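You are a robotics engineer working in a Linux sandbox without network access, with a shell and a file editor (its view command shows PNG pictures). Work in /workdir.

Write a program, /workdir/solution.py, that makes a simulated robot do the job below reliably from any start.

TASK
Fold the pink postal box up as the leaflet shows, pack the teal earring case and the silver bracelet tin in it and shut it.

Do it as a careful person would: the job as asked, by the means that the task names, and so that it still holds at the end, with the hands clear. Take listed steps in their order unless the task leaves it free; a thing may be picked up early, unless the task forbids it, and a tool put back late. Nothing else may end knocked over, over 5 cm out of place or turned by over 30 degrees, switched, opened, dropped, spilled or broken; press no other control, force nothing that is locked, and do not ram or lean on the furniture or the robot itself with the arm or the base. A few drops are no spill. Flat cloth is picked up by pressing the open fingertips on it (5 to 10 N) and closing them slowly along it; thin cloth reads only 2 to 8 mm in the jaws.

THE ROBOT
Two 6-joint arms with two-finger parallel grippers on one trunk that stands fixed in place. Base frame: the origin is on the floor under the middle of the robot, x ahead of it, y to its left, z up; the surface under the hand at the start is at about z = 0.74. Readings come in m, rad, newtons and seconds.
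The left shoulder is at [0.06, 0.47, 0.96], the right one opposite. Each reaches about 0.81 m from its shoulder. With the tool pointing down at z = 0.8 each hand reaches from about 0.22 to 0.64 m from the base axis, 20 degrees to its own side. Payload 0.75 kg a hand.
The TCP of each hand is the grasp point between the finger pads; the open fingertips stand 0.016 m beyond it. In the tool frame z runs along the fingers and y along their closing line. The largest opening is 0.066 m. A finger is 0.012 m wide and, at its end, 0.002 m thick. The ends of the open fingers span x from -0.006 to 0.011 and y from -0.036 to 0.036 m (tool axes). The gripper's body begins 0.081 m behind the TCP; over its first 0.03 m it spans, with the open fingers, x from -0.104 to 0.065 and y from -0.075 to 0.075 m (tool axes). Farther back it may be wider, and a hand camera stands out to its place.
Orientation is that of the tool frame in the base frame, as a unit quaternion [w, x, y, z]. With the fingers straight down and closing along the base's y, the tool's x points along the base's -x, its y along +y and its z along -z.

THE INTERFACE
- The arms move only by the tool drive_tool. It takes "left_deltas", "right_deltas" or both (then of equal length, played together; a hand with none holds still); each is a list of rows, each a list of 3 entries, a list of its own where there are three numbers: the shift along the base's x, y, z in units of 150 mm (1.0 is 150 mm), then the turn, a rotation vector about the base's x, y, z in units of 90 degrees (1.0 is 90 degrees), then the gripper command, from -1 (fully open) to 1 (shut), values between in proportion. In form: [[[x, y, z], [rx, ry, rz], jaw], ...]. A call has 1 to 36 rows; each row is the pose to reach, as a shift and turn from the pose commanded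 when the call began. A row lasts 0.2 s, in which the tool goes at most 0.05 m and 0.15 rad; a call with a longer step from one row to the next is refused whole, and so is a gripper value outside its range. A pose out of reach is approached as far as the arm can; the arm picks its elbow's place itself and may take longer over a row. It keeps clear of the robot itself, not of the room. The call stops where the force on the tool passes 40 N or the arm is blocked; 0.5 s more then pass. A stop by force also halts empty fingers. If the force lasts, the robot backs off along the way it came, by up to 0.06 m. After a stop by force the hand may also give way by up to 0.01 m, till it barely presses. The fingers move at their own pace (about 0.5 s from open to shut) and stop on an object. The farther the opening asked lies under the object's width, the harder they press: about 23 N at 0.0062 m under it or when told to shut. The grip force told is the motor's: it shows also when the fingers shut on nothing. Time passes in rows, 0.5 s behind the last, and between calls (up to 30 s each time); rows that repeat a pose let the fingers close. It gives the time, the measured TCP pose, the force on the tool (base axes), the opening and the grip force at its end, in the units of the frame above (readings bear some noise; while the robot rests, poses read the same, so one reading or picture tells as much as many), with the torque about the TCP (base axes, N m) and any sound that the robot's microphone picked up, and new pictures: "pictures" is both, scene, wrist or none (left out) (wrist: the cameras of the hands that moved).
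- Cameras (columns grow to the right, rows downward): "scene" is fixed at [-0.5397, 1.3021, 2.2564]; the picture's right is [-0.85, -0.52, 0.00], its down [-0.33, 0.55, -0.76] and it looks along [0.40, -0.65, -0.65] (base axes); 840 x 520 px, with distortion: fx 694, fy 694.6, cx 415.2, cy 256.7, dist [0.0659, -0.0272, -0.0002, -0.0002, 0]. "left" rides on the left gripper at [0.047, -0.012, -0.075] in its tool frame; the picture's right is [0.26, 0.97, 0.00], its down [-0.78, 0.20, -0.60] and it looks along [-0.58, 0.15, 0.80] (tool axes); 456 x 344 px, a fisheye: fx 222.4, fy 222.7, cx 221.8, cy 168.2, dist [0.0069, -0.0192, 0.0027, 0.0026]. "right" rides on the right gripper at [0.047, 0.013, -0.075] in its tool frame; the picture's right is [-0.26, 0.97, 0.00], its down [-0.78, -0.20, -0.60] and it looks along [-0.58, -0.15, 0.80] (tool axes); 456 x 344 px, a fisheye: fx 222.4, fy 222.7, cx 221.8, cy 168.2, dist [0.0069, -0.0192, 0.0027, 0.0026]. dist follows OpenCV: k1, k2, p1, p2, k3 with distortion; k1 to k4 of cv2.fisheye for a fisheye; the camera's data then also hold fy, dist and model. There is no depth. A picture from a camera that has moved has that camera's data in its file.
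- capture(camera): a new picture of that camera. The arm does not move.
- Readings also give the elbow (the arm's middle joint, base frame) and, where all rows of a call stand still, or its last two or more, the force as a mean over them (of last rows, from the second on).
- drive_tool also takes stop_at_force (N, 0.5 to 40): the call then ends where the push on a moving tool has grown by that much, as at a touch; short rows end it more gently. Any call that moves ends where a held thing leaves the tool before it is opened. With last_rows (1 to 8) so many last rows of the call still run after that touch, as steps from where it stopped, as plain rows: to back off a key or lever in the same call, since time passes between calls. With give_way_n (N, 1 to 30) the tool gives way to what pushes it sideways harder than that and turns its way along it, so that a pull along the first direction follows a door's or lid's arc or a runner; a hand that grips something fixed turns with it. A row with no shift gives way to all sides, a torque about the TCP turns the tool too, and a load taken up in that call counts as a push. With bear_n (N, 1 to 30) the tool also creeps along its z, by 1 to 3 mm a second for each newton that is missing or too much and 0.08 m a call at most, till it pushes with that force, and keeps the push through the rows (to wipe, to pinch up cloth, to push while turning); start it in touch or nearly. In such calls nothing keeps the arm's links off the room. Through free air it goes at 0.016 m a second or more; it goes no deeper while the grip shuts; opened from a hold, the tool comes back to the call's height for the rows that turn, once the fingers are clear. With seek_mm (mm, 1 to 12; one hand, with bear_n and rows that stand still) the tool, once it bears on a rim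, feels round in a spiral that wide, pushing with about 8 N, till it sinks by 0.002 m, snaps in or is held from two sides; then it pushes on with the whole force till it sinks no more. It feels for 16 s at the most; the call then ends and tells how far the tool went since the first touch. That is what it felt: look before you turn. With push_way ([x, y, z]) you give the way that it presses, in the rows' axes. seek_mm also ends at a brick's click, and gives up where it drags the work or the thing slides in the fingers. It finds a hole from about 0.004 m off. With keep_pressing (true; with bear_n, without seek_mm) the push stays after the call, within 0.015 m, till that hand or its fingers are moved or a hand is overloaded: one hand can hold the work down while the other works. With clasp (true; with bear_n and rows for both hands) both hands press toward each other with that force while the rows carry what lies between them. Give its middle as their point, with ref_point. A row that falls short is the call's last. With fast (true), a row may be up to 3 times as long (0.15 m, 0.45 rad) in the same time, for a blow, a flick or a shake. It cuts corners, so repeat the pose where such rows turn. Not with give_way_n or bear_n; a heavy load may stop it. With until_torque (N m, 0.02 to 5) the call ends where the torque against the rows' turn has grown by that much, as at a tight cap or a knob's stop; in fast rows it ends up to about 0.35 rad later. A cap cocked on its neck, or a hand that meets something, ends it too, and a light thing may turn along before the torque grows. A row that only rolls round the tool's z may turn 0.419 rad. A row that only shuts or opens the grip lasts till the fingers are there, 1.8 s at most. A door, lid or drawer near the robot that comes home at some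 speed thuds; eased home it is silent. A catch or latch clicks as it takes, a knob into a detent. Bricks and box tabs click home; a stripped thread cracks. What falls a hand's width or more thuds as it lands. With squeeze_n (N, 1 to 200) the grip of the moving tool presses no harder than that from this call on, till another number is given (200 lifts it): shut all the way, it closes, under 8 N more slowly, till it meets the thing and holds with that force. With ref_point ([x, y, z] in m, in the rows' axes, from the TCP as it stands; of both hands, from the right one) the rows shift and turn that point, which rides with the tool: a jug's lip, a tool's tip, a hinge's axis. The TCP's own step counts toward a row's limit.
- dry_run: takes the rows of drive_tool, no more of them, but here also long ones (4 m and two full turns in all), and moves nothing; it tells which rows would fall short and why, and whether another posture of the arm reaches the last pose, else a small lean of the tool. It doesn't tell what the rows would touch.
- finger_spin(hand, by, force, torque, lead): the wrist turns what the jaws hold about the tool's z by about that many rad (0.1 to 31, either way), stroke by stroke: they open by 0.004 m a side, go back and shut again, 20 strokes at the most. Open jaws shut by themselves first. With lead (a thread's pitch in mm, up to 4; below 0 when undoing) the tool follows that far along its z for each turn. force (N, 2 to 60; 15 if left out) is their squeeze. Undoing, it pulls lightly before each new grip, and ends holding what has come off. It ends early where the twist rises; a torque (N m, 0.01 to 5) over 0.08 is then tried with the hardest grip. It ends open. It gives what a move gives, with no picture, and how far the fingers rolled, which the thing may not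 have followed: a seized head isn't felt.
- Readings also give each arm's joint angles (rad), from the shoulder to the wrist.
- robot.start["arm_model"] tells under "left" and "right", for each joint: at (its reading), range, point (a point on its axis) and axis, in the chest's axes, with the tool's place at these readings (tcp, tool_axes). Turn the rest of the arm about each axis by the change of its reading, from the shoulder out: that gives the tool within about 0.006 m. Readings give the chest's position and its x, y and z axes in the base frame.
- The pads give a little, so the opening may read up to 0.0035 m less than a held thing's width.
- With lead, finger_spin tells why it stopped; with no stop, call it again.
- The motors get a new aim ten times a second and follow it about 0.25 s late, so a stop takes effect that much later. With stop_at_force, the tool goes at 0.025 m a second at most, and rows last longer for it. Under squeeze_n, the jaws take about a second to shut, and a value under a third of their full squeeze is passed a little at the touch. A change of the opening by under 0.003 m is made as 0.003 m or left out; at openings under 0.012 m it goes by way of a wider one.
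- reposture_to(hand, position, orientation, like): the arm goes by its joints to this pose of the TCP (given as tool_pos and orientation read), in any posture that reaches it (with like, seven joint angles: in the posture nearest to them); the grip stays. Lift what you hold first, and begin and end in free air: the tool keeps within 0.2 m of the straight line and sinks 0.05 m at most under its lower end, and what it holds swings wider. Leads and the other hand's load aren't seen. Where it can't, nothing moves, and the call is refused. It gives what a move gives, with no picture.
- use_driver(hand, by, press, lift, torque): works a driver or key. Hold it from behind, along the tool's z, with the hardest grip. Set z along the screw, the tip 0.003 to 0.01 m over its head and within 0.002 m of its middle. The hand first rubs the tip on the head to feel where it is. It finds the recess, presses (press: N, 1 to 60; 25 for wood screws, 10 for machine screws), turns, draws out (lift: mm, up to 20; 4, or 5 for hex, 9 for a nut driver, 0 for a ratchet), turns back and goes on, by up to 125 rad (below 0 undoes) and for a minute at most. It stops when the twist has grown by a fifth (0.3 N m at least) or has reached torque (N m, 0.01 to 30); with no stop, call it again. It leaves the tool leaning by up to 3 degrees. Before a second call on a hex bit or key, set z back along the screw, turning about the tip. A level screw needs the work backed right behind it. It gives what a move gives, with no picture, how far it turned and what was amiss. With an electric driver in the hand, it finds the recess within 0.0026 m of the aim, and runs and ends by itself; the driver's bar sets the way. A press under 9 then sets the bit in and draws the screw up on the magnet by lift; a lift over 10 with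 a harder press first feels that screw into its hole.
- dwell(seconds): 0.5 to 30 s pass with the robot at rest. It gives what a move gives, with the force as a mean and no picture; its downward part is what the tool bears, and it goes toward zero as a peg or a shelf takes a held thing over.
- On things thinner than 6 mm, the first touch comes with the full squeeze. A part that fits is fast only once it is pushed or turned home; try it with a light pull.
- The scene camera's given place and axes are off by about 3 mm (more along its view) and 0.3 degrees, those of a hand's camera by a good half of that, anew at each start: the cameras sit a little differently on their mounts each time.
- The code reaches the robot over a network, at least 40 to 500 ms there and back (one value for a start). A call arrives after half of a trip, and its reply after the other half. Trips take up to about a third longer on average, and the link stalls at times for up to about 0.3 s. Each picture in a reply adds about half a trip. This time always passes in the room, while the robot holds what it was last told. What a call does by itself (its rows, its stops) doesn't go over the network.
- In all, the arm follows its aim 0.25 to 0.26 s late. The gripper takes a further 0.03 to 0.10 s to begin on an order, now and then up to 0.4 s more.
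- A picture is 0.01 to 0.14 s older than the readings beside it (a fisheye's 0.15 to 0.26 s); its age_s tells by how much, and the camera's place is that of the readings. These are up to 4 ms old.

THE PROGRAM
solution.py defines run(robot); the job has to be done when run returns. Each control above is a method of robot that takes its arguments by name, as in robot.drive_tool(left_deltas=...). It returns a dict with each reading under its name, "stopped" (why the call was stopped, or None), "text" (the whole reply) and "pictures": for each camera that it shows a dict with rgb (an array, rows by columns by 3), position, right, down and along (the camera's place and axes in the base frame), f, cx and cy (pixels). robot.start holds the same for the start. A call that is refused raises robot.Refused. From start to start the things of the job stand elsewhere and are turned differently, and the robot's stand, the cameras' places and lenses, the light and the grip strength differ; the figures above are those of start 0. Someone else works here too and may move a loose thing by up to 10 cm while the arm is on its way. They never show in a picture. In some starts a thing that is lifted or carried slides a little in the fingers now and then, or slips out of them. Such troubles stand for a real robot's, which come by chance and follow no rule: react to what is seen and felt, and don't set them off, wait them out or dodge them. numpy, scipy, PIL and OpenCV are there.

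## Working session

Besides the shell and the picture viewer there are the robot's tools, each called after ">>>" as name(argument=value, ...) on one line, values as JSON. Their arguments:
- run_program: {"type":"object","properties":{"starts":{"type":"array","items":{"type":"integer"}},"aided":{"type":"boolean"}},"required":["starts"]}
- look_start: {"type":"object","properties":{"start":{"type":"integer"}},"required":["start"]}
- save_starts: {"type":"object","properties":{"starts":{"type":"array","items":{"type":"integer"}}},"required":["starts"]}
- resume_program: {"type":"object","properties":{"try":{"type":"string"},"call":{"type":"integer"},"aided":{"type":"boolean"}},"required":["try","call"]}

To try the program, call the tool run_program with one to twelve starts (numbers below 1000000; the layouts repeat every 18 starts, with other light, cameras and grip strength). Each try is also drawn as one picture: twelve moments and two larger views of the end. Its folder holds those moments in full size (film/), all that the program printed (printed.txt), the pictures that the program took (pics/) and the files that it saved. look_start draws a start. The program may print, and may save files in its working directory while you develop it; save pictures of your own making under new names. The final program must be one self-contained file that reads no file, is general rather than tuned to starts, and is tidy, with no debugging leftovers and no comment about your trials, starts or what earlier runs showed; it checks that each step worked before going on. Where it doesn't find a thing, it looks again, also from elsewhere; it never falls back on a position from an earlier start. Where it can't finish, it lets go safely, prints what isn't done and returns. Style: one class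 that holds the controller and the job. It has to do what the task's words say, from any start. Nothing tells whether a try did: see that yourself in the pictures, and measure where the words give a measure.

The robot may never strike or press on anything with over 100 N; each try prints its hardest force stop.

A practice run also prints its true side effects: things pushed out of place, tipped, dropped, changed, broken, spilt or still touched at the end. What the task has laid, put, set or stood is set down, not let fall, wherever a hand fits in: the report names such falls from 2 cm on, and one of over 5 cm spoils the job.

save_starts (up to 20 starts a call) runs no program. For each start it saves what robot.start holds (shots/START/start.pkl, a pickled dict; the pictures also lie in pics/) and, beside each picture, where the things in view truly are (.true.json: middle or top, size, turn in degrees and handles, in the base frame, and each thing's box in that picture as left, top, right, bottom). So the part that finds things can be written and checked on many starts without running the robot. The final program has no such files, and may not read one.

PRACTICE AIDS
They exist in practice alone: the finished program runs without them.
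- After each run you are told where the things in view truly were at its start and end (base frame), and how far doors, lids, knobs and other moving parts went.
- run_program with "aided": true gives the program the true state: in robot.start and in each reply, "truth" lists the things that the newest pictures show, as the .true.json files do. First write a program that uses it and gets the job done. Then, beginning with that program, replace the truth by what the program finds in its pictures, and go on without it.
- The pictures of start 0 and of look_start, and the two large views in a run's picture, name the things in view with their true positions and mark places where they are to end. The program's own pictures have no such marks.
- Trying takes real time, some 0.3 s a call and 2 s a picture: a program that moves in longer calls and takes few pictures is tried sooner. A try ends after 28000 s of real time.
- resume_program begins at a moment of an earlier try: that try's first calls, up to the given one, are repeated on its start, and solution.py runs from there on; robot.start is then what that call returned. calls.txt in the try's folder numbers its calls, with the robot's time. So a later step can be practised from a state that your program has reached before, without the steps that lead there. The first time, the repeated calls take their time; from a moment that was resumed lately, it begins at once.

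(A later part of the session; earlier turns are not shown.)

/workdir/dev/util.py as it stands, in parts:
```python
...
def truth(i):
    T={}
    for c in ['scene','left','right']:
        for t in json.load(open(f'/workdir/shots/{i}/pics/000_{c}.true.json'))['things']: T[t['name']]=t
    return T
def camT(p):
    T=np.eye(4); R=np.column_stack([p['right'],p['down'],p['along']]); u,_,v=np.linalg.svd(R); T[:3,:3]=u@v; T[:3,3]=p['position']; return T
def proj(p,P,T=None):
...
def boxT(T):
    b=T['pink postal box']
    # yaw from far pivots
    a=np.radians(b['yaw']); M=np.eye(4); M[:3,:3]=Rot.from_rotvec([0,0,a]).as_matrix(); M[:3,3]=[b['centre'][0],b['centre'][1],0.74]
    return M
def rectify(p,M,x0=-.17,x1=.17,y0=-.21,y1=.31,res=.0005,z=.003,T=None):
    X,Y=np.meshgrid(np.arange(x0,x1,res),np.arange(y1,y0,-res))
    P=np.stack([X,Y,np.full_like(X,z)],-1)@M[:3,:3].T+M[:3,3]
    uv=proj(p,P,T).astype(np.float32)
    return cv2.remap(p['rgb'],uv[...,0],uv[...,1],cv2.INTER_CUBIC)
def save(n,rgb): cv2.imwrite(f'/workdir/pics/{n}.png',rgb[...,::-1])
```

```bash
cd /workdir; ls runs/002_start3 runs/002_start3/film; ls runs/002_start3/pics | head; cut -c1-330 runs/002_start3/printed.txt | head -80; head -5 runs/002_start3/calls.txt | cut -c1-300
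```

```text
runs/002_start3:
calls.txt
film
film.png
log.pkl
pics
printed.txt
solution.py

runs/002_start3/film:
00_0s.png
01_6s.png
02_19s.png
03_26s.png
04_31s.png
05_37s.png
06_50s.png
07_56s.png
08_62s.png
09_68s.png
10_77s.png
11_77s.png
000_left.json
000_left.png
000_right.json
000_right.png
000_scene.json
000_scene.png
002_left.json
002_left.png
003_left.json
003_left.png
/workdir/runs/002_start3 True
t: 1.6
left_tool_pos: [0.3518, 0.0228, 0.9883]
left_orientation: [-0.007, 0.002, 1.0, 0.01]
left_contact_force: [2.0, -1.7, 0.9]
left_torque: [0.03, 0.06, -0.03]
left_grip_width: 0.0659
left_gripper_force: 0.1
left_joint angles: [0.991, 0.714, 0.0, 0.723, 0.002, 1.73, 0.988]
left_elbow: [0.192, 0.268, 1.148]
right_tool_pos: [0.3315, -0.4182, 0.9996]
right_orientation: [0.001, 0.001, 1.0, 0.001]
right_contact_force: [6.2, 2.7, 2.4]
right_torque: [-0.05, 0.11, -0.1]
right_grip_width: 0.0659
right_gripper_force: 0.0
right_joint angles: [0.188, -0.25, 0.0, 2.044, 0.002, 1.347, 0.188]
right_elbow: [0.044, -0.4729, 1.2649]
right joints allow a turn about the tool's z of: [2.793, -3.142]
chest position: [-0.0001, -0.0001, 0.96]
chest axes: [[1.0, 0.0, 0.0], [0.0, 1.0, 0.0], [0.0, 0.0, 1.0]]
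left 0 t 4.1 err [ 0.0008 -0.0004  0.0073] [-0.0145  0.0165  0.0087] None [2.3, -2.2, 2.6] [0.689, 0.553, 0.0, 1.272, 0.37, 1.464, -0.269] 0.9574246406555176
t: 4.1
left_tool_pos: [0.3788, 0.1139, 0.9242]
left_orientation: [-0.109, 0.423, 0.885, -0.162]
left_contact_force: [2.3, -2.2, 2.6]
left_torque: [0.08, -0.05, 0.07]
left_grip_width: 0.0659
left_gripper_force: 0.1
left_joint angles: [0.689, 0.553, 0.0, 1.272, 0.37, 1.464, -0.269]
left_elbow: [0.2208, 0.337, 1.1842]
right_tool_pos: [0.3313, -0.4183, 0.9994]
right_orientation: [0.001, 0.001, 1.0, 0.001]
right_contact_force: [5.8, 2.1, 1.6]
right_torque: [-0.05, 0.08, -0.07]
right_grip_width: 0.0659
right_gripper_force: 0.1
right_joint angles: [0.188, -0.25, 0.0, 2.044, 0.002, 1.347, 0.188]
right_elbow: [0.044, -0.4729, 1.2649]
left joints allow a turn about the tool's z of: [2.793, -3.316]
chest position: [-0.0001, -0.0001, 0.96]
chest axes: [[1.0, 0.0, 0.0], [0.0, 1.0, 0.0], [0.0, 0.0, 1.0]]
left 1 t 6.1 err [ 0.0012  0.0031 -0.0025] [ 0.0058  0.0072 -0.0057] None [3.0, -3.1, 0.7] [0.855, 0.515, 0.0, 1.705, -0.059, 0.576, 0.045] 0.8128452301025391
left 2 t 8.4 err [-0.0036  0.0007 -0.0014] [0.0024 0.01   0.0003] None [-5.7, 11.7, -0.9] [1.101, 0.784, 0.0, 0.958, -0.232, 1.627, -0.243] 0.9978044033050537
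left 3 t 11.4 err [-0.0015 -0.0025 -0.0045] [ 0.0318 -0.0082  0.0028] None [6.0, -6.6, -1.3] [0.838, 0.3, 0.0, 1.829, 0.353, 0.789, 0.333] 0.9841768741607666
left 4 t 13.9 err [0.0024 0.0048 0.0029] [-0.013   0.0185 -0.0035] None [-5.6, 11.1, -0.7] [1.096, 0.737, 0.0, 1.058, -0.38, 1.407, 0.307] 1.1166791915893555
left 5 t 16.1 err [-0.0024 -0.0021  0.0006] [0.0012 0.0077 0.0166] None [-9.8, 8.2, 0.1] [0.728, 0.796, 0.0, 1.026, 0.304, 1.365, -0.34] 0.7769045829772949
left 6 t 18.7 err [ 0.0025 -0.0017  0.0051] [ 0.0103 -0.0137 -0.0139] None [1.5, -2.3, 2.9] [1.321, 0.56, 0.0, 1.655, -0.773, 0.935, 1.246] 0.9217329025268555
left 7 t 20.9 err [-0.0026  0.0019 -0.0052] [0.013  0.0067 0.0116] None [-7.8, 9.3, -0.5] [0.866, 0.873, 0.0, 0.749, 0.082, 1.527, 0.045] 0.9256350994110107
left 8 t 23.6 err [0.0023 0.002  0.0021] [ 0.0257 -0.0074 -0.019 ] None [-3.2, 9.6, 1.6] [1.248, 0.806, 0.0, 1.203, -0.508, 1.344, 1.587] 0.9810676574707031
left 9 t 25.8 err [-0.0142  0.0005  0.0014] [ 0.029  -0.0824  0.0815] None [-4.8, 5.1, 5.4] [0.923, 1.215, 0.0, 0.236, 0.051, 1.775, 0.679] 0.78580641746521
left 10 t 27.5 err [-0.001   0.0009 -0.0168] [0.0062 0.0223 0.0044] None [10.3, -10.2, -1.2] [0.744, 0.782, 0.0, 1.0, 0.363, 1.417, 0.236] 0.8350939750671387
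left 11 t 29.8 err [ 0.0013 -0.0012  0.0091] [ 0.0226 -0.0256 -0.022 ] None [1.2, -7.0, -1.2] [1.417, 0.279, 0.0, 1.911, -0.73, 0.84, 1.745] 0.8748912811279297
left 12 t 31.4 err [ 0.0005 -0.0003  0.0013] [-0.0101  0.0101  0.009 ] None [1.7, -7.4, -3.1] [1.216, 0.147, 0.0, 2.117, -0.696, 0.531, 1.239] 0.6570045948028564
left 13 t 34.0 err [-0.0042  0.0023  0.0013] [ 0.0039  0.0284 -0.0038] None [-5.8, 7.4, -0.9] [0.983, 0.396, 0.0, 1.552, -0.119, 1.014, -0.461] 1.0126681327819824
t: 39.0
left_tool_pos: [0.3304, 0.4207, 1.0034]
left_orientation: [-0.003, -0.002, 1.0, -0.002]
left_contact_force: [6.3, -2.0, 1.9]
left_torque: [0.06, 0.08, 0.04]
left_grip_width: 0.0659
left_gripper_force: 0.1
left_joint angles: [0.176, -0.253, 0.0, 2.035, 0.005, 1.365, 0.18]
left_elbow: [0.0431, 0.4731, 1.265]
right_tool_pos: [0.33, -0.4193, 0.9989]
right_orientation: [0.001, 0.001, 1.0, 0.001]
right_contact_force: [1.8, 0.8, -1.2]
right_torque: [-0.05, 0.04, -0.03]
right_grip_width: 0.0659
right_gripper_force: 0.1
right_joint angles: [0.185, -0.255, 0.0, 2.051, 0.002, 1.346, 0.185]
right_elbow: [0.0421, -0.4728, 1.265]
left joints allow a turn about the tool's z of: [3.142, -2.793]
chest position: [-0.0001, -0.0001, 0.96]
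chest axes: [[1.0, 0.0, 0.0], [0.0, 1.0, 0.0], [0.0, 0.0, 1.0]]
right 0 t 41.7 err [-0.0023 -0.0076 -0.0031] [-0.0136  0.0085 -0.0038] None [-4.5, -7.0, 1.1] [0.883, 0.333, 0.0, 1.791, 0.03, 0.639, 0.347] 0.9467504024505615
t: 41.7
left_tool_pos: [0.3302, 0.4208, 1.0032]
left_orientation: [-0.003, -0.002, 1.0, -0.002]
left_contact_force: [4.5, -1.6, 1.2]
1 1.6 s drive_tool
2 4.1 s drive_tool
3 6.1 s drive_tool
4 8.4 s drive_tool
5 11.4 s drive_tool
```

View /workdir/runs/002_start3/film.png

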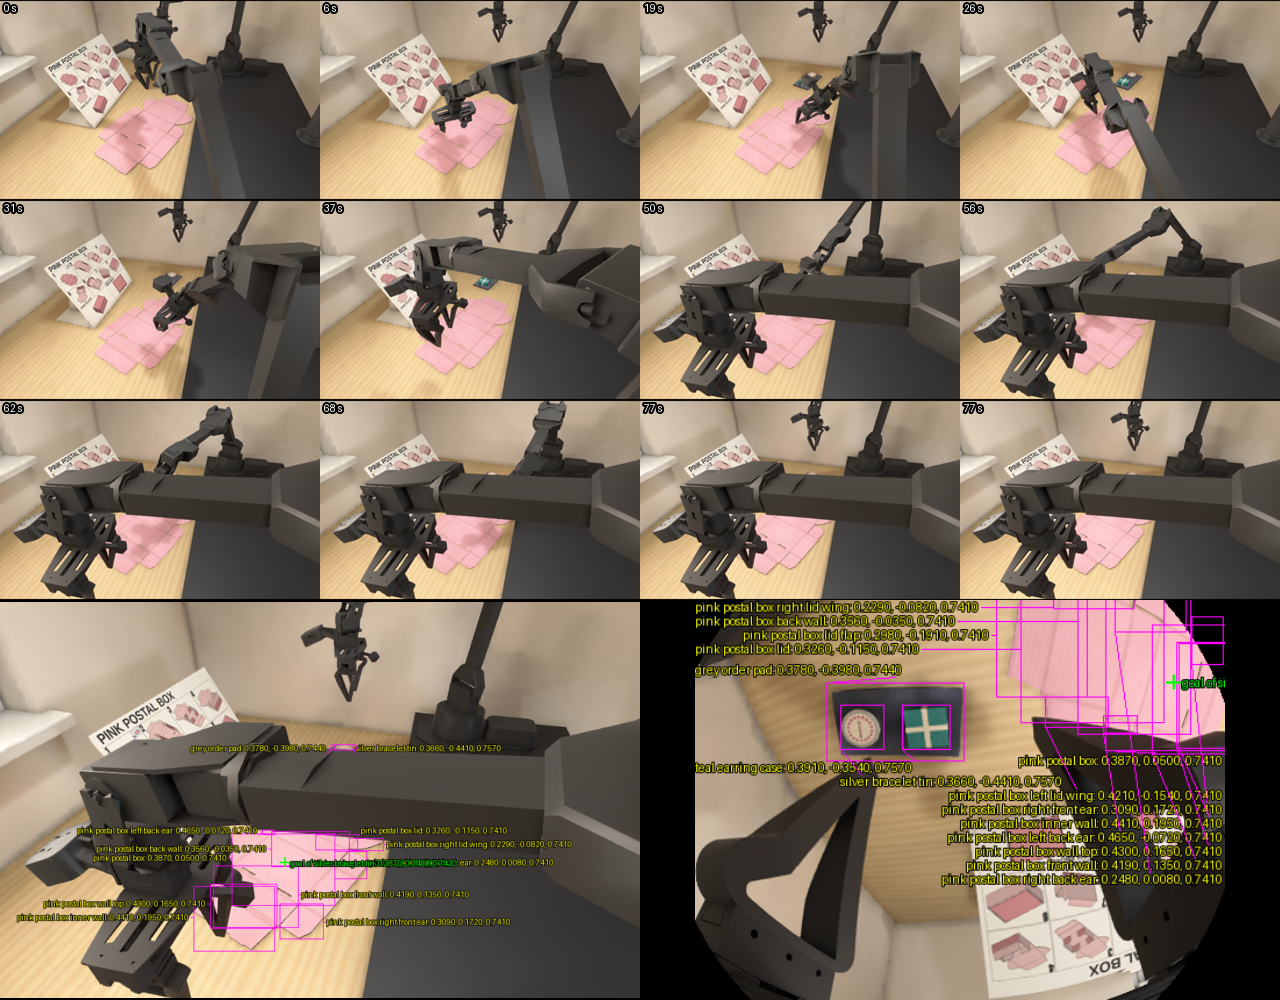

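```bash
cd /workdir; cat >> dev/util.py <<'EOF'
import glob
def lastrun(): return sorted(glob.glob('/workdir/runs/*'))[-1]
def load(run=None): return pickle.load(open((run or lastrun())+'/log.pkl','rb'))
def sheet(name,ims,cols=4,scale=1):
    ims=[cv2.resize(i,None,fx=scale,fy=scale,interpolation=cv2.INTER_CUBIC if scale>1 else cv2.INTER_AREA) if scale!=1 else i for i in ims]
    h=max(i.shape[0] for i in ims); w=max(i.shape[1] for i in ims)
    rows=(len(ims)+cols-1)//cols; S=np.zeros((rows*h,cols*w,3),np.uint8)
    for k,i in enumerate(ims): S[k//cols*h:k//cols*h+i.shape[0],k%cols*w:k%cols*w+i.shape[1]]=i
    save(name,S)
EOF
python3 -c "
import sys; sys.path.insert(0,'dev')
from util import *
L=load()
ims=[r['pictures'][h]['rgb'] for n,k,r in L[1:] for h in ('left','right') if h in r['pictures']]
sheet('a',ims[0:6]+ims[14:20],4)
print([r for n,k,r in L if n=='dry_run'][0]['text'])
print({k:v for k,v in [r for n,k,r in L if n=='dry_run'][0].items() if k not in('truth','text')})
print(L[3][2].keys())
"
```

```text
right hand would fall short: row 1 (row 1: the arm is stretched; short by 0.343 m and 0.0 rad; no clear posture reaches the last pose from here)
{'stopped': None, 'right hand would fall short': 'row 1 (row 1: the arm is stretched; short by 0.343 m and 0.0 rad; no clear posture reaches the last pose from here)', 'pictures': {}}
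dict_keys(['stopped', 'text', 't', 'left_tool_pos', 'left_orientation', 'left_contact_force', 'left_torque', 'left_grip_width', 'left_gripper_force', 'left_joint angles', 'left_elbow', 'right_tool_pos', 'right_orientation', 'right_contact_force', 'right_torque', 'right_grip_width', 'right_gripper_force', 'right_joint angles', 'right_elbow', "left joints allow a turn about the tool's z of", 'chest position', 'chest axes', 'truth', 'pictures'])
```

View /workdir/pics/a.png

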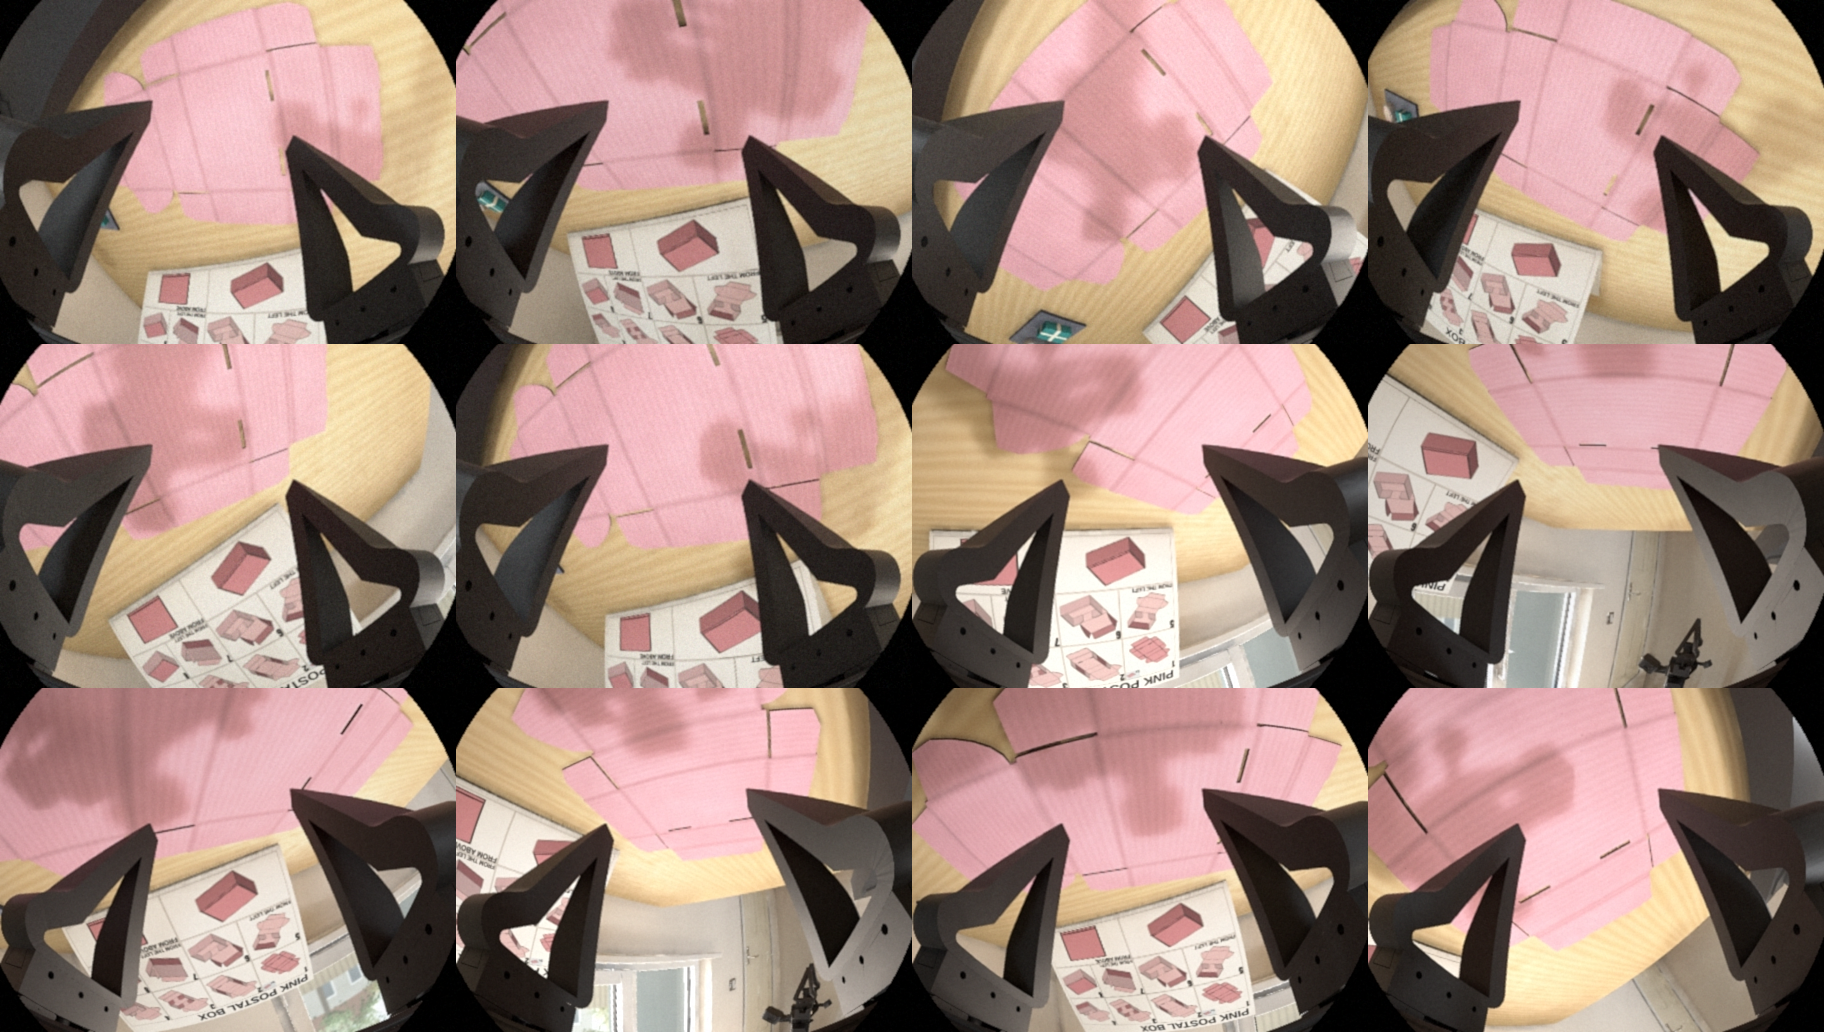

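```bash
cd /workdir; cat > dev/fit0.py <<'EOF'
from util import *
from scipy.optimize import least_squares
from scipy.ndimage import map_coordinates
HALF=np.array([(0,-182.5),(30,-182.5),(32,-186),(64,-186),(66,-182.5),(82,-182.5),(83.5,-126),(83.5,-120),(88,-117),(134,-117),(143,-103),(143,-58),(144.5,-58),(144.5,58),(143,58),(143,103),(134,117),(88,117),(83,121),(83,125),(86,126),(100,134),(115,151),(126,174),(131,195),(131,210),(82.3,229),(82.3,233),(78,233),(66,283),(0,283)])/1000
def samples(half=HALF,step=.005):
    P=np.vstack([half,half[::-1][1:-1]*[-1,1]]); out=[];nn=[];seg=[]
    for k,(a,b) in enumerate(zip(P,np.roll(P,-1,0))):
        L=np.linalg.norm(b-a)
        if L<.012: continue
        n=int(L/step); t=(b-a)/L
        for s in (np.arange(n)+.5)/n:
            if min(s,1-s)*L<.002: continue
            out.append(a+(b-a)*s); nn.append([t[1],-t[0]]); seg.append(k)
    return np.array(out),np.array(nn),np.array(seg)
def pinkness(rgb):
    f=cv2.GaussianBlur(rgb.astype(np.float32),(0,0),.7)
    return (f[...,2]-f[...,1]+.35*(f[...,0]-f[...,1]))/(f.sum(-1)/3+20), f.max(-1)
def delta(x):
    D=np.eye(4); D[:3,:3]=Rot.from_rotvec(x[3:]).as_matrix(); D[:3,3]=x[:3]; return D
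def fit(p,M,T0,half=HALF,sched=(30,20,12,8,5,3,3)):
    S,N,seg=samples(half); pk,val=pinkness(p['rgb'])
    dark=cv2.dilate((val<95).astype(np.uint8),np.ones((1,1)))
    big=cv2.dilate(cv2.morphologyEx(dark,cv2.MORPH_OPEN,np.ones((5,5))),np.ones((7,7)))
    P=np.c_[S,np.full(len(S),.003)]@M[:3,:3].T+M[:3,3]; Nn=np.c_[N,np.zeros(len(N))]@M[:3,:3].T
    T=T0.copy()
    for w in sched:
        # edges that face the camera end at the table
        facing=((T[:3,3]-P)*Nn).sum(1)>0
        u=proj(p,P,T); t3=np.cross([0,0,1],Nn); tg=proj(p,P+t3*.001,T)-u; tg/=np.linalg.norm(tg,axis=1)[:,None]
        n=np.c_[tg[:,1],-tg[:,0]]; n*=np.sign(((proj(p,P+Nn*.001,T)-u)*n).sum(1))[:,None]
        d=np.arange(-w-2,w+2.1,.5); q=u[:,None]+n[:,None]*d[None,:,None]
        g=map_coordinates(pk,[q[...,1],q[...,0]],order=1); bad=map_coordinates(big,[q[...,1],q[...,0]],order=0,cval=1)
        e=(g[:,:-6]+g[:,1:-5]-g[:,5:-1]-g[:,6:])/2; e[(bad[:,:-6]+bad[:,6:])>0]=0
        k=np.argmax(e,1); i=np.arange(len(k)); ok=(e[i,k]>.1)&(k>0)&(k<e.shape[1]-1)&(bad[:,len(d)//2]==0)
        k=np.clip(k,1,e.shape[1]-2); a,b,c=e[i,k-1],e[i,k],e[i,k+1]
        off=d[3:-3][k]+.5*np.clip(.5*(a-c)/(a-2*b+c-1e-9),-1,1)
        m=u+n*off[:,None]
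        def res(x): return np.r_[((proj(p,P[ok],T@delta(x))-m[ok])*n[ok]).sum(1),x[:3]*30,x[3:]*3]
        r=least_squares(res,np.zeros(6),loss='soft_l1' if w>8 else 'cauchy',f_scale=max(.5,w/8)); T=T@delta(r.x)
    rr=r.fun[:-6]
    return T,ok.sum(),np.median(abs(rr)),(m,n,ok,facing,rr,seg)
EOF
cat > dev/a1.py <<'EOF'
from fit0 import *
L=load('/workdir/runs/002_start3'); M=boxT(truth(3))
acc=0;wt=0;rows=[]
for n,k,r in L[1:]:
  for h in ('left','right'):
    if h not in r['pictures']: continue
    p=r['pictures'][h]; T0=camT(p); T,c,e,_=fit(p,M,T0)
    Tt=np.eye(4); q=r[h+'_orientation']; Tt[:3,:3]=Rot.from_quat(q[1:]+q[:1]).as_matrix(); Tt[:3,3]=r[h+'_tool_pos']
    X=np.linalg.inv(T0)@Tt; Tr=T@X
    print(h,c,round(e,2),'dp',1000*(Tr[:3,3]-Tt[:3,3]).round(4),'drot',np.degrees(Rot.from_matrix(Tr[:3,:3]@Tt[:3,:3].T).as_rotvec()).round(1),'tool',np.degrees(Rot.from_matrix(Tt[:3,:3].T@Tr[:3,:3]).as_rotvec()).round(1),np.round(r[h+'_joint angles'],2))
    if e<.5 and c>60:
        im=rectify(p,M,T=T,res=.0004).astype(float); w=(cv2.erode(cv2.morphologyEx((im.max(-1)>110).astype(np.uint8),cv2.MORPH_CLOSE,np.ones((15,15))),np.ones((15,15)))>0)[...,None]*1.
        acc=acc+im*w; wt=wt+w
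A=(acc/np.maximum(wt,1)).astype(np.uint8)
save('avg',A)
B=A.copy()
for sg in(1,-1): cv2.polylines(B,[np.round(np.c_[(sg*HALF[:,0]+.17)/.0004,(.31-HALF[:,1])/.0004]).astype(np.int32)],False,(0,0,255),1)
save('a',np.hstack([A,B]))
EOF
cd dev; python3 a1.py
```

```text
left 209 0.29 dp [4.1 2.7 1.9] drot [1.1 2.3 0.5] tool [ 1.1  1.9 -1.3] [ 0.69  0.55  0.    1.27  0.37  1.46 -0.27]
left 73 0.15 dp [ 4.9  3.9 -2.1] drot [1.7 2.2 1.7] tool [-0.1  2.8 -1.7] [ 0.86  0.52  0.    1.7  -0.06  0.58  0.04]
left 168 0.23 dp [5.6 3.8 1. ] drot [1.9 1.3 1.4] tool [ 1.2  2.3 -0.8] [ 1.1   0.78  0.    0.96 -0.23  1.63 -0.24]
left 176 0.22 dp [ 2.6  2.2 -1.2] drot [1.3 2.2 0.1] tool [-0.7  2.3 -0.9] [0.84 0.3  0.   1.83 0.35 0.79 0.33]
left 109 0.2 dp [ 7.9  7.7 -1.6] drot [1.6 1.4 1.6] tool [ 0.   2.6 -0.7] [ 1.1   0.74  0.    1.06 -0.38  1.41  0.31]
left 153 0.28 dp [2.8 3.  1. ] drot [1.6 1.8 0.3] tool [ 0.6  2.1 -1. ] [ 0.73  0.8   0.    1.03  0.3   1.36 -0.34]
left 127 0.19 dp [11.6  8.4 -1.6] drot [ 1.9 -0.3  2.5] tool [-2.7  1.3 -0.9] [ 1.32  0.56  0.    1.66 -0.77  0.94  1.25]
left 140 0.24 dp [ 4.9  4.9 -1.1] drot [1.8 1.7 0.8] tool [ 0.   2.5 -1. ] [0.87 0.87 0.   0.75 0.08 1.53 0.04]
left 103 0.14 dp [6.9 6.9 0.8] drot [2.2 0.5 2.1] tool [-3.   0.5 -0.8] [ 1.25  0.81  0.    1.2  -0.51  1.34  1.59]
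left 90 0.17 dp [  2.   10.8 -17.8] drot [4.3 3.  1.4] tool [-3.2  4.  -1.6] [0.92 1.22 0.   0.24 0.05 1.78 0.68]
left 136 0.24 dp [4.5 3.5 0.2] drot [1.5 1.9 0.2] tool [-0.5  2.1 -1. ] [0.74 0.78 0.   1.   0.36 1.42 0.24]
left 169 0.17 dp [11.   6.7 -1. ] drot [1.8 0.2 2.4] tool [-2.8  0.4 -1.1] [ 1.42  0.28  0.    1.91 -0.73  0.84  1.74]
left 176 0.19 dp [10.5  5.5 -0.2] drot [2.4 0.1 2.6] tool [-3.   1.3 -1.2] [ 1.22  0.15  0.    2.12 -0.7   0.53  1.24]
left 157 0.26 dp [ 4.6  4.7 -1.6] drot [1.6 1.6 1.2] tool [ 1.3  1.9 -1. ] [ 0.98  0.4   0.    1.55 -0.12  1.01 -0.46]
right 142 0.17 dp [ 2.  -6.6 -1.2] drot [0.2 0.9 0.1] tool [-0.6  0.7  0.2] [0.88 0.33 0.   1.79 0.03 0.64 0.35]
right 125 0.14 dp [ 6.6 -1.5  0.2] drot [-0.6  0.7 -0.5] tool [-0.3  0.9  0.4] [ 1.02  0.34  0.    1.93 -0.5   0.23  0.12]
right 95 0.15 dp [ 7.2 -9.6  1. ] drot [-0.2  0.1 -0.4] tool [ 0.4 -0.   0.3] [ 1.16  0.56  0.    1.78 -0.96  0.47  1.87]
right 165 0.26 dp [ 2.1  1.  -1.3] drot [-0.6  0.2 -0.7] tool [0.3 0.7 0.5] [ 1.01  0.23  0.    2.02 -0.16  0.36 -0.02]
right 150 0.21 dp [ 3.7 -7.5  1.3] drot [-0.5  0.8  0.1] tool [ 0.5  0.7 -0.3] [ 1.27  0.81  0.    1.14 -0.41  1.14  1.64]
right 106 0.16 dp [ 1.1 -3.   1.8] drot [0.3 0.8 0.5] tool [-1.   0.2 -0.4] [ 0.88  0.87  0.    1.01  0.42  1.25 -0.4 ]
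right 118 0.17 dp [ 0.6 -2.7  1.3] drot [0.2 0.7 0.4] tool [-0.5  0.7 -0.1] [0.81 0.59 0.   1.5  0.38 0.87 0.2 ]
right 147 0.26 dp [-0.8 -0.6 -1.9] drot [-0.4  0.4 -0.2] tool [-0.4  0.5  0. ] [ 1.18  0.82  0.    0.86 -0.29  1.49 -0.2 ]
right 139 0.22 dp [ 1.9 -3.1 -0.1] drot [-0.3  0.7 -0. ] tool [-0.5  0.5  0. ] [ 1.1   0.61  0.    1.29 -0.18  1.03 -0.06]
right 116 0.21 dp [-1.9 -2.1  3.8] drot [ 0.6  0.1 -0.1] tool [-0.2 -0.6  0. ] [ 0.95  1.17  0.    0.29  0.06  1.67 -0.53]
right 139 0.24 dp [ 3.7 -4.3  0.4] drot [-0.7  0.6 -0.7] tool [0.6 0.9 0. ] [ 1.35  0.73  0.    1.22 -0.7   1.26  1.19]
right 133 0.15 dp [ 3.6 -5.6  1. ] drot [-0.5  0.9 -0.1] tool [ 0.3  0.9 -0.4] [ 1.23  1.17  0.    0.28 -0.46  1.82  1.05]
right 139 0.27 dp [ 1.  -3.7  0.9] drot [-0.4  0.6  0.2] tool [-0.2  0.7 -0.3] [ 1.01  1.16  0.    0.25 -0.    1.85  0.09]
right 174 0.19 dp [ 5.9 -3.  -0.5] drot [-0.4  1.2  0.3] tool [-0.5  1.2  0.3] [0.99 0.14 0.   2.22 0.1  0.16 0.2 ]
```

View /workdir/pics/a.png

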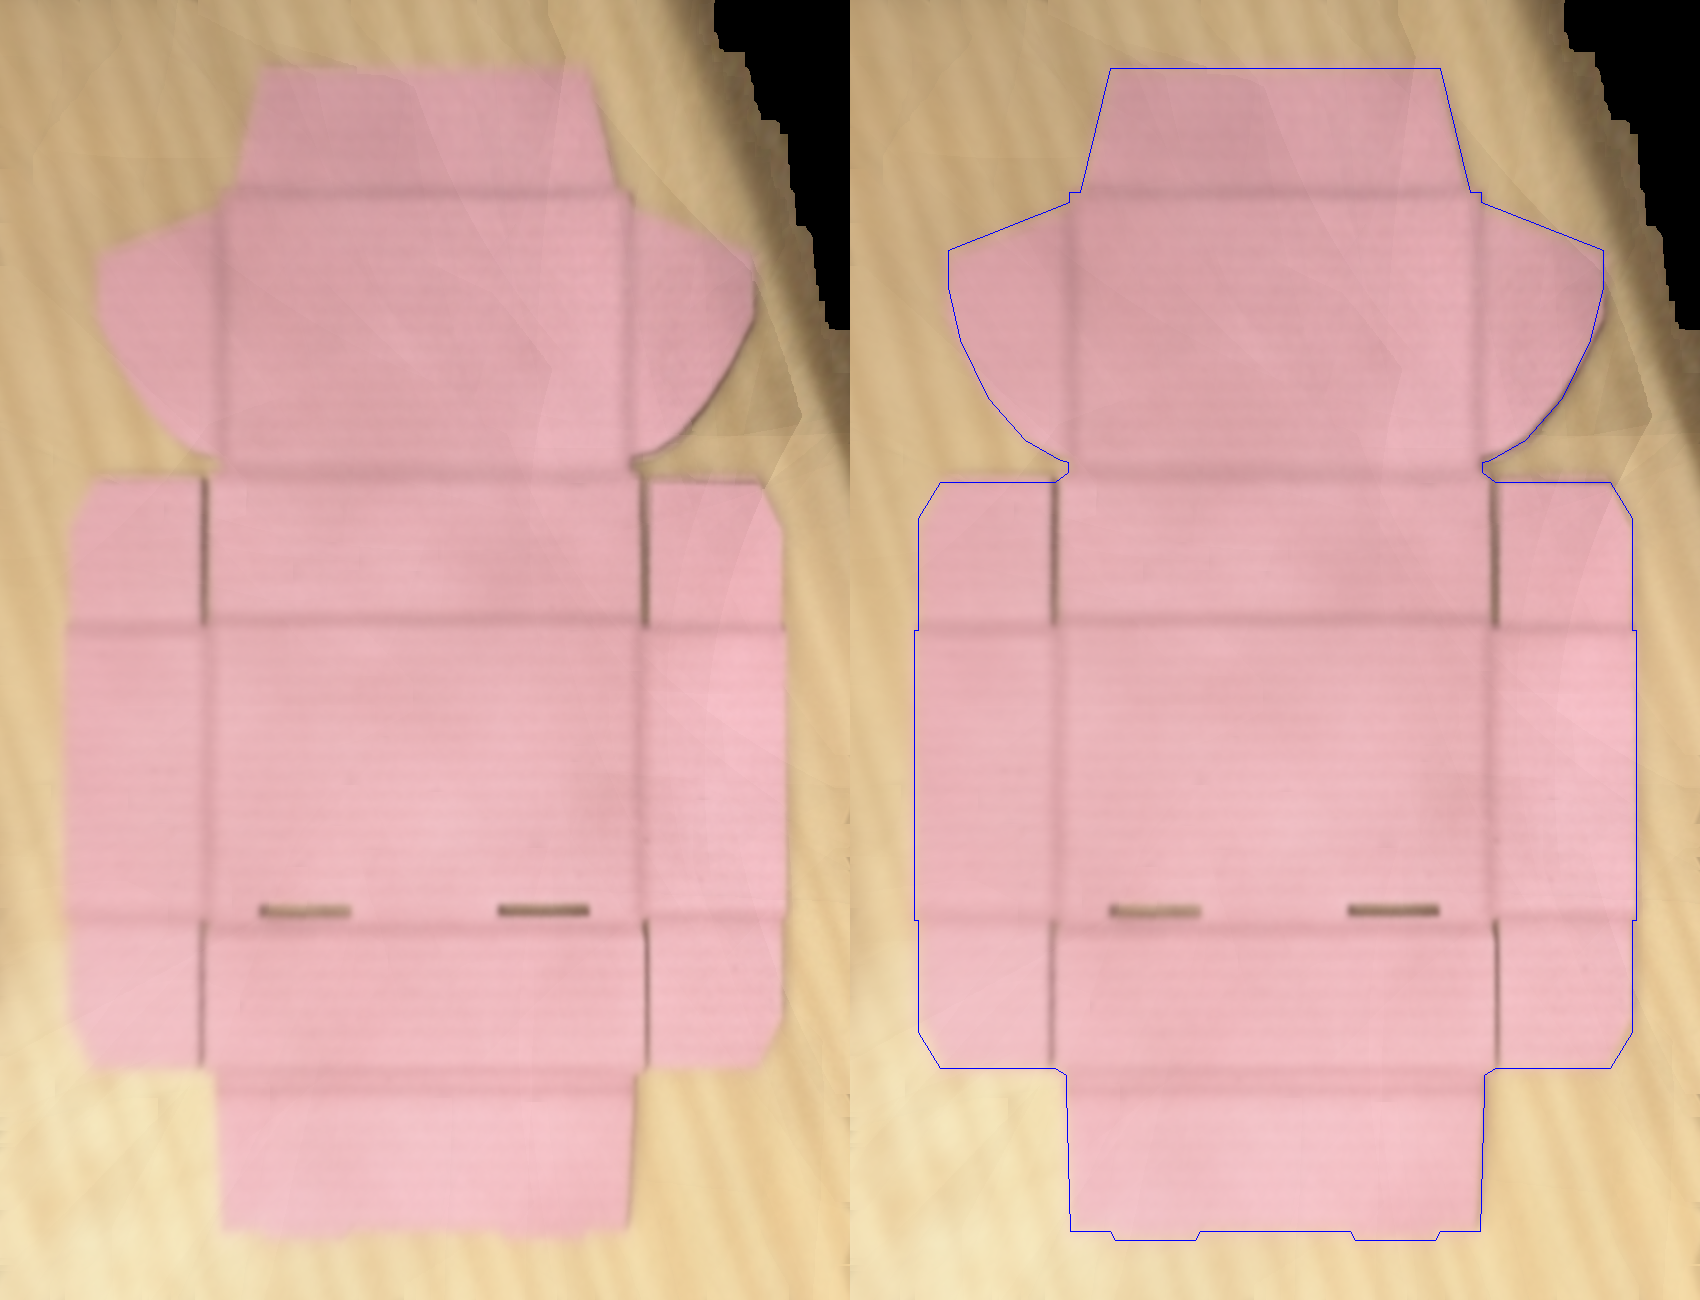

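```bash
cd /workdir; cat > dev/a2.py <<'EOF'
from fit0 import *
import sys
run=sys.argv[1]; st=int(sys.argv[2])
L=load(run); M=boxT(truth(st))
AM=L[0][2]['arm_model']
def fk(h,q):
    a=AM[h]; T=np.eye(4)
    for j in (0,1,3,4,5,6):
        w=np.array(a['axis'][j]); w/=np.linalg.norm(w); R=Rot.from_rotvec(w*(q[j]-a['at'][j])).as_matrix(); p=np.array(a['point'][j])
        D=np.eye(4); D[:3,:3]=R; D[:3,3]=p-R@p; T=T@D
    E=np.eye(4); u,_,v=np.linalg.svd(np.array(a['tool_axes']).T); E[:3,:3]=u@v; E[:3,3]=a['tcp']; T=T@E; T[2,3]+=.96
    return T
def tool(r,h):
    Tt=np.eye(4); q=r[h+'_orientation']; Tt[:3,:3]=Rot.from_quat(q[1:]+q[:1]).as_matrix(); Tt[:3,3]=r[h+'_tool_pos']; return Tt
def err(A,B): return np.r_[1000*(A[:3,3]-B[:3,3]),np.degrees(Rot.from_matrix(A[:3,:3]@B[:3,:3].T).as_rotvec())]
for h in ('left','right'):
    D=[]
    for n,k,r in L[1:]:
        if h not in r['pictures']: continue
        p=r['pictures'][h]; T0=camT(p); T,c,e,info=fit(p,M,T0)
        Tt=tool(r,h); X=np.linalg.inv(Tt)@T0
        q=np.array(r[h+'_joint angles'])
        D.append((q,Tt,X,T,c,p,info))
    print(h,'fk vs reading',np.abs([err(fk(h,d[0]),d[1]) for d in D]).max(0)); print('cam in tool',np.mean([d[2] for d in D],0)[:3],np.std([d[2][:3,3] for d in D],0))
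    def model(x,d):
        q,Tt,X=d[:3]; dq=np.zeros(7); dq[[0,1,3,4,5,6]]=x[:6]
        F=fk(h,q); rad=np.hypot(F[0,3]-.06,abs(F[1,3])-.47)
        dq[1]+=x[12]*(rad-.5); dq[3]+=x[13]*np.cos(q[1]+q[3]-np.pi/2)
        return delta(np.r_[x[14:17],x[17:20]])@Tt@np.linalg.inv(F)@fk(h,q+dq)@X@delta(x[6:12])
    for name,pri in (('offs+cam',np.r_[[.05]*6,[.002]*3,[.003]*3,[1e-6]*8]),('+sag',np.r_[[.05]*6,[.002]*3,[.003]*3,.05,.05,[1e-6]*6]),('+base',np.r_[[.05]*6,[.002]*3,[.003]*3,.05,.05,[.003]*3,[.01]*3])):
        r=least_squares(lambda x:np.r_[np.concatenate([err(model(x,d),d[3])/[1,1,1,.25,.25,.25] for d in D]),x/pri],np.zeros(20),loss='cauchy',f_scale=2,x_scale=pri)
        E=np.array([err(model(r.x,d),d[3]) for d in D])
        print(name,'offs deg',np.degrees(r.x[:6]).round(2),'cam',(r.x[6:9]*1000).round(1),np.degrees(r.x[9:12]).round(2),r.x[12:].round(4),'\n med',np.median(abs(E),0))
    print(E.round(1))
EOF
cd dev; python3 a2.py /workdir/runs/002_start3 3
```

```text
left fk vs reading [0.4922 0.5973 0.7569 0.1034 0.1146 0.1687]
cam in tool [[ 0.2552 -0.7761 -0.5766  0.0474]
 [ 0.9669  0.2049  0.1521 -0.0121]
 [ 0.0001 -0.5964  0.8027 -0.0759]] [0.0003 0.0002 0.0002]
offs+cam offs deg [-0.83  0.79 -1.01  0.44  2.55  0.1 ] cam [-1.5  3.5  1.4] [0.09 0.12 0.09] [-0. -0.  0. -0.  0.  0.  0. -0.] 
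 med [1.0011 1.3808 1.01   0.2034 0.1769 0.1633]
+sag offs deg [-0.81  0.89  0.6   0.37  2.68  0.16] cam [-1.4  3.   1.6] [0.15 0.05 0.05] [ 0.0018 -0.0355  0.     -0.      0.      0.      0.     -0.    ] 
 med [0.8208 1.3751 0.8467 0.2105 0.1714 0.1869]
+base offs deg [-0.91  0.29  0.23  0.56  2.26  0.39] cam [0.3 0.  0.7] [-0.08  0.09  0.06] [ 0.0133 -0.0093  0.0015  0.0017  0.0014  0.0046  0.0014 -0.0065] 
 med [0.5972 0.8225 0.4224 0.1342 0.1751 0.1381]
[[-0.8 -0.3 -0.1  0.1 -0.2 -0.3]
 [-0.2  1.8 -1.4  0.  -0.3 -0.3]
 [-0.3  0.9 -0.3  0.1 -0.1  0. ]
 [ 0.4 -0.2  0.3  0.1  0.   0.4]
 [-2.  -2.4  0.6  0.3 -0.3  0.2]
 [ 0.9  0.9 -1.1 -0.3  0.3  0.1]
 [-0.8 -1.1  1.9 -0.1  0.2  0. ]
 [-0.3  0.   0.  -0.1  0.1 -0. ]
 [ 0.2  0.4  0.  -0.1  0.1  0. ]
 [ 0.7 -1.  16.4 -2.3 -1.2 -0.6]
 [-0.6  0.4 -0.1 -0.1  0.3  0.1]
 [ 0.3 -0.6  0.5  0.2 -0.3  0. ]
 [ 0.8  1.3 -1.1 -0.4  0.1 -0.2]
 [ 0.6 -0.8  0.4  0.2  0.   0.2]]
right fk vs reading [0.6695 0.385  0.7869 0.1457 0.0941 0.1679]
cam in tool [[-0.2562 -0.7759 -0.5765  0.0468]
 [ 0.9666 -0.2056 -0.1528  0.0128]
 [-0.     -0.5964  0.8027 -0.0753]] [0.0002 0.0002 0.0002]
offs+cam offs deg [-0.4  -0.46  0.27  0.5   0.71 -0.61] cam [-0.6  0.1  2.8] [0.13 0.06 0.05] [-0.  0. -0. -0. -0.  0. -0. -0.] 
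 med [1.0181 1.3228 0.7655 0.1075 0.2022 0.1606]
+sag offs deg [-0.4  -0.45 -0.27  0.48  0.67 -0.59] cam [-0.6  0.2  2.8] [0.15 0.07 0.05] [-0.0248  0.0116 -0.     -0.     -0.      0.     -0.     -0.    ] 
 med [1.0697 1.3128 0.6786 0.1084 0.1966 0.1707]
+base offs deg [-0.23  0.17 -0.39  0.44  0.86 -0.36] cam [1.4 2.8 2.5] [ 0.17 -0.04 -0.04] [-0.038   0.0022  0.0004 -0.0001  0.      0.0054 -0.0008  0.002 ] 
 med [0.9328 0.9891 0.7592 0.107  0.1465 0.1002]
[[ 0.6  3.6  0.8 -0.4 -0.1 -0.1]
 [-4.7 -1.5 -0.3  0.1 -0.5 -0. ]
 [-1.   4.   0.9 -0.1 -0.1 -0.1]
 [ 0.4 -4.1  0.7  0.1  0.3  0.5]
 [ 0.4  0.7 -1.1  0.1 -0.1 -0.4]
 [-0.9  1.7  0.4 -0.2 -0.2 -0. ]
 [ 2.2 -0.1 -0.8 -0.1  0.1 -0. ]
 [ 1.1 -2.5  1.4 -0.   0.3  0.1]
 [-1.2  0.5  0.5 -0.  -0.1 -0.1]
 [ 2.   0.5 -1.8 -0.7  0.6  0.4]
 [-0.1 -1.3  0.7  0.3 -0.1  0.1]
 [-0.5 -0.6 -0.4  0.2 -0.  -0.1]
 [ 0.3 -0.1 -0.5  0.3  0.2  0.1]
 [-3.7  0.2 -1.  -0.1 -0.5 -0.3]]
```

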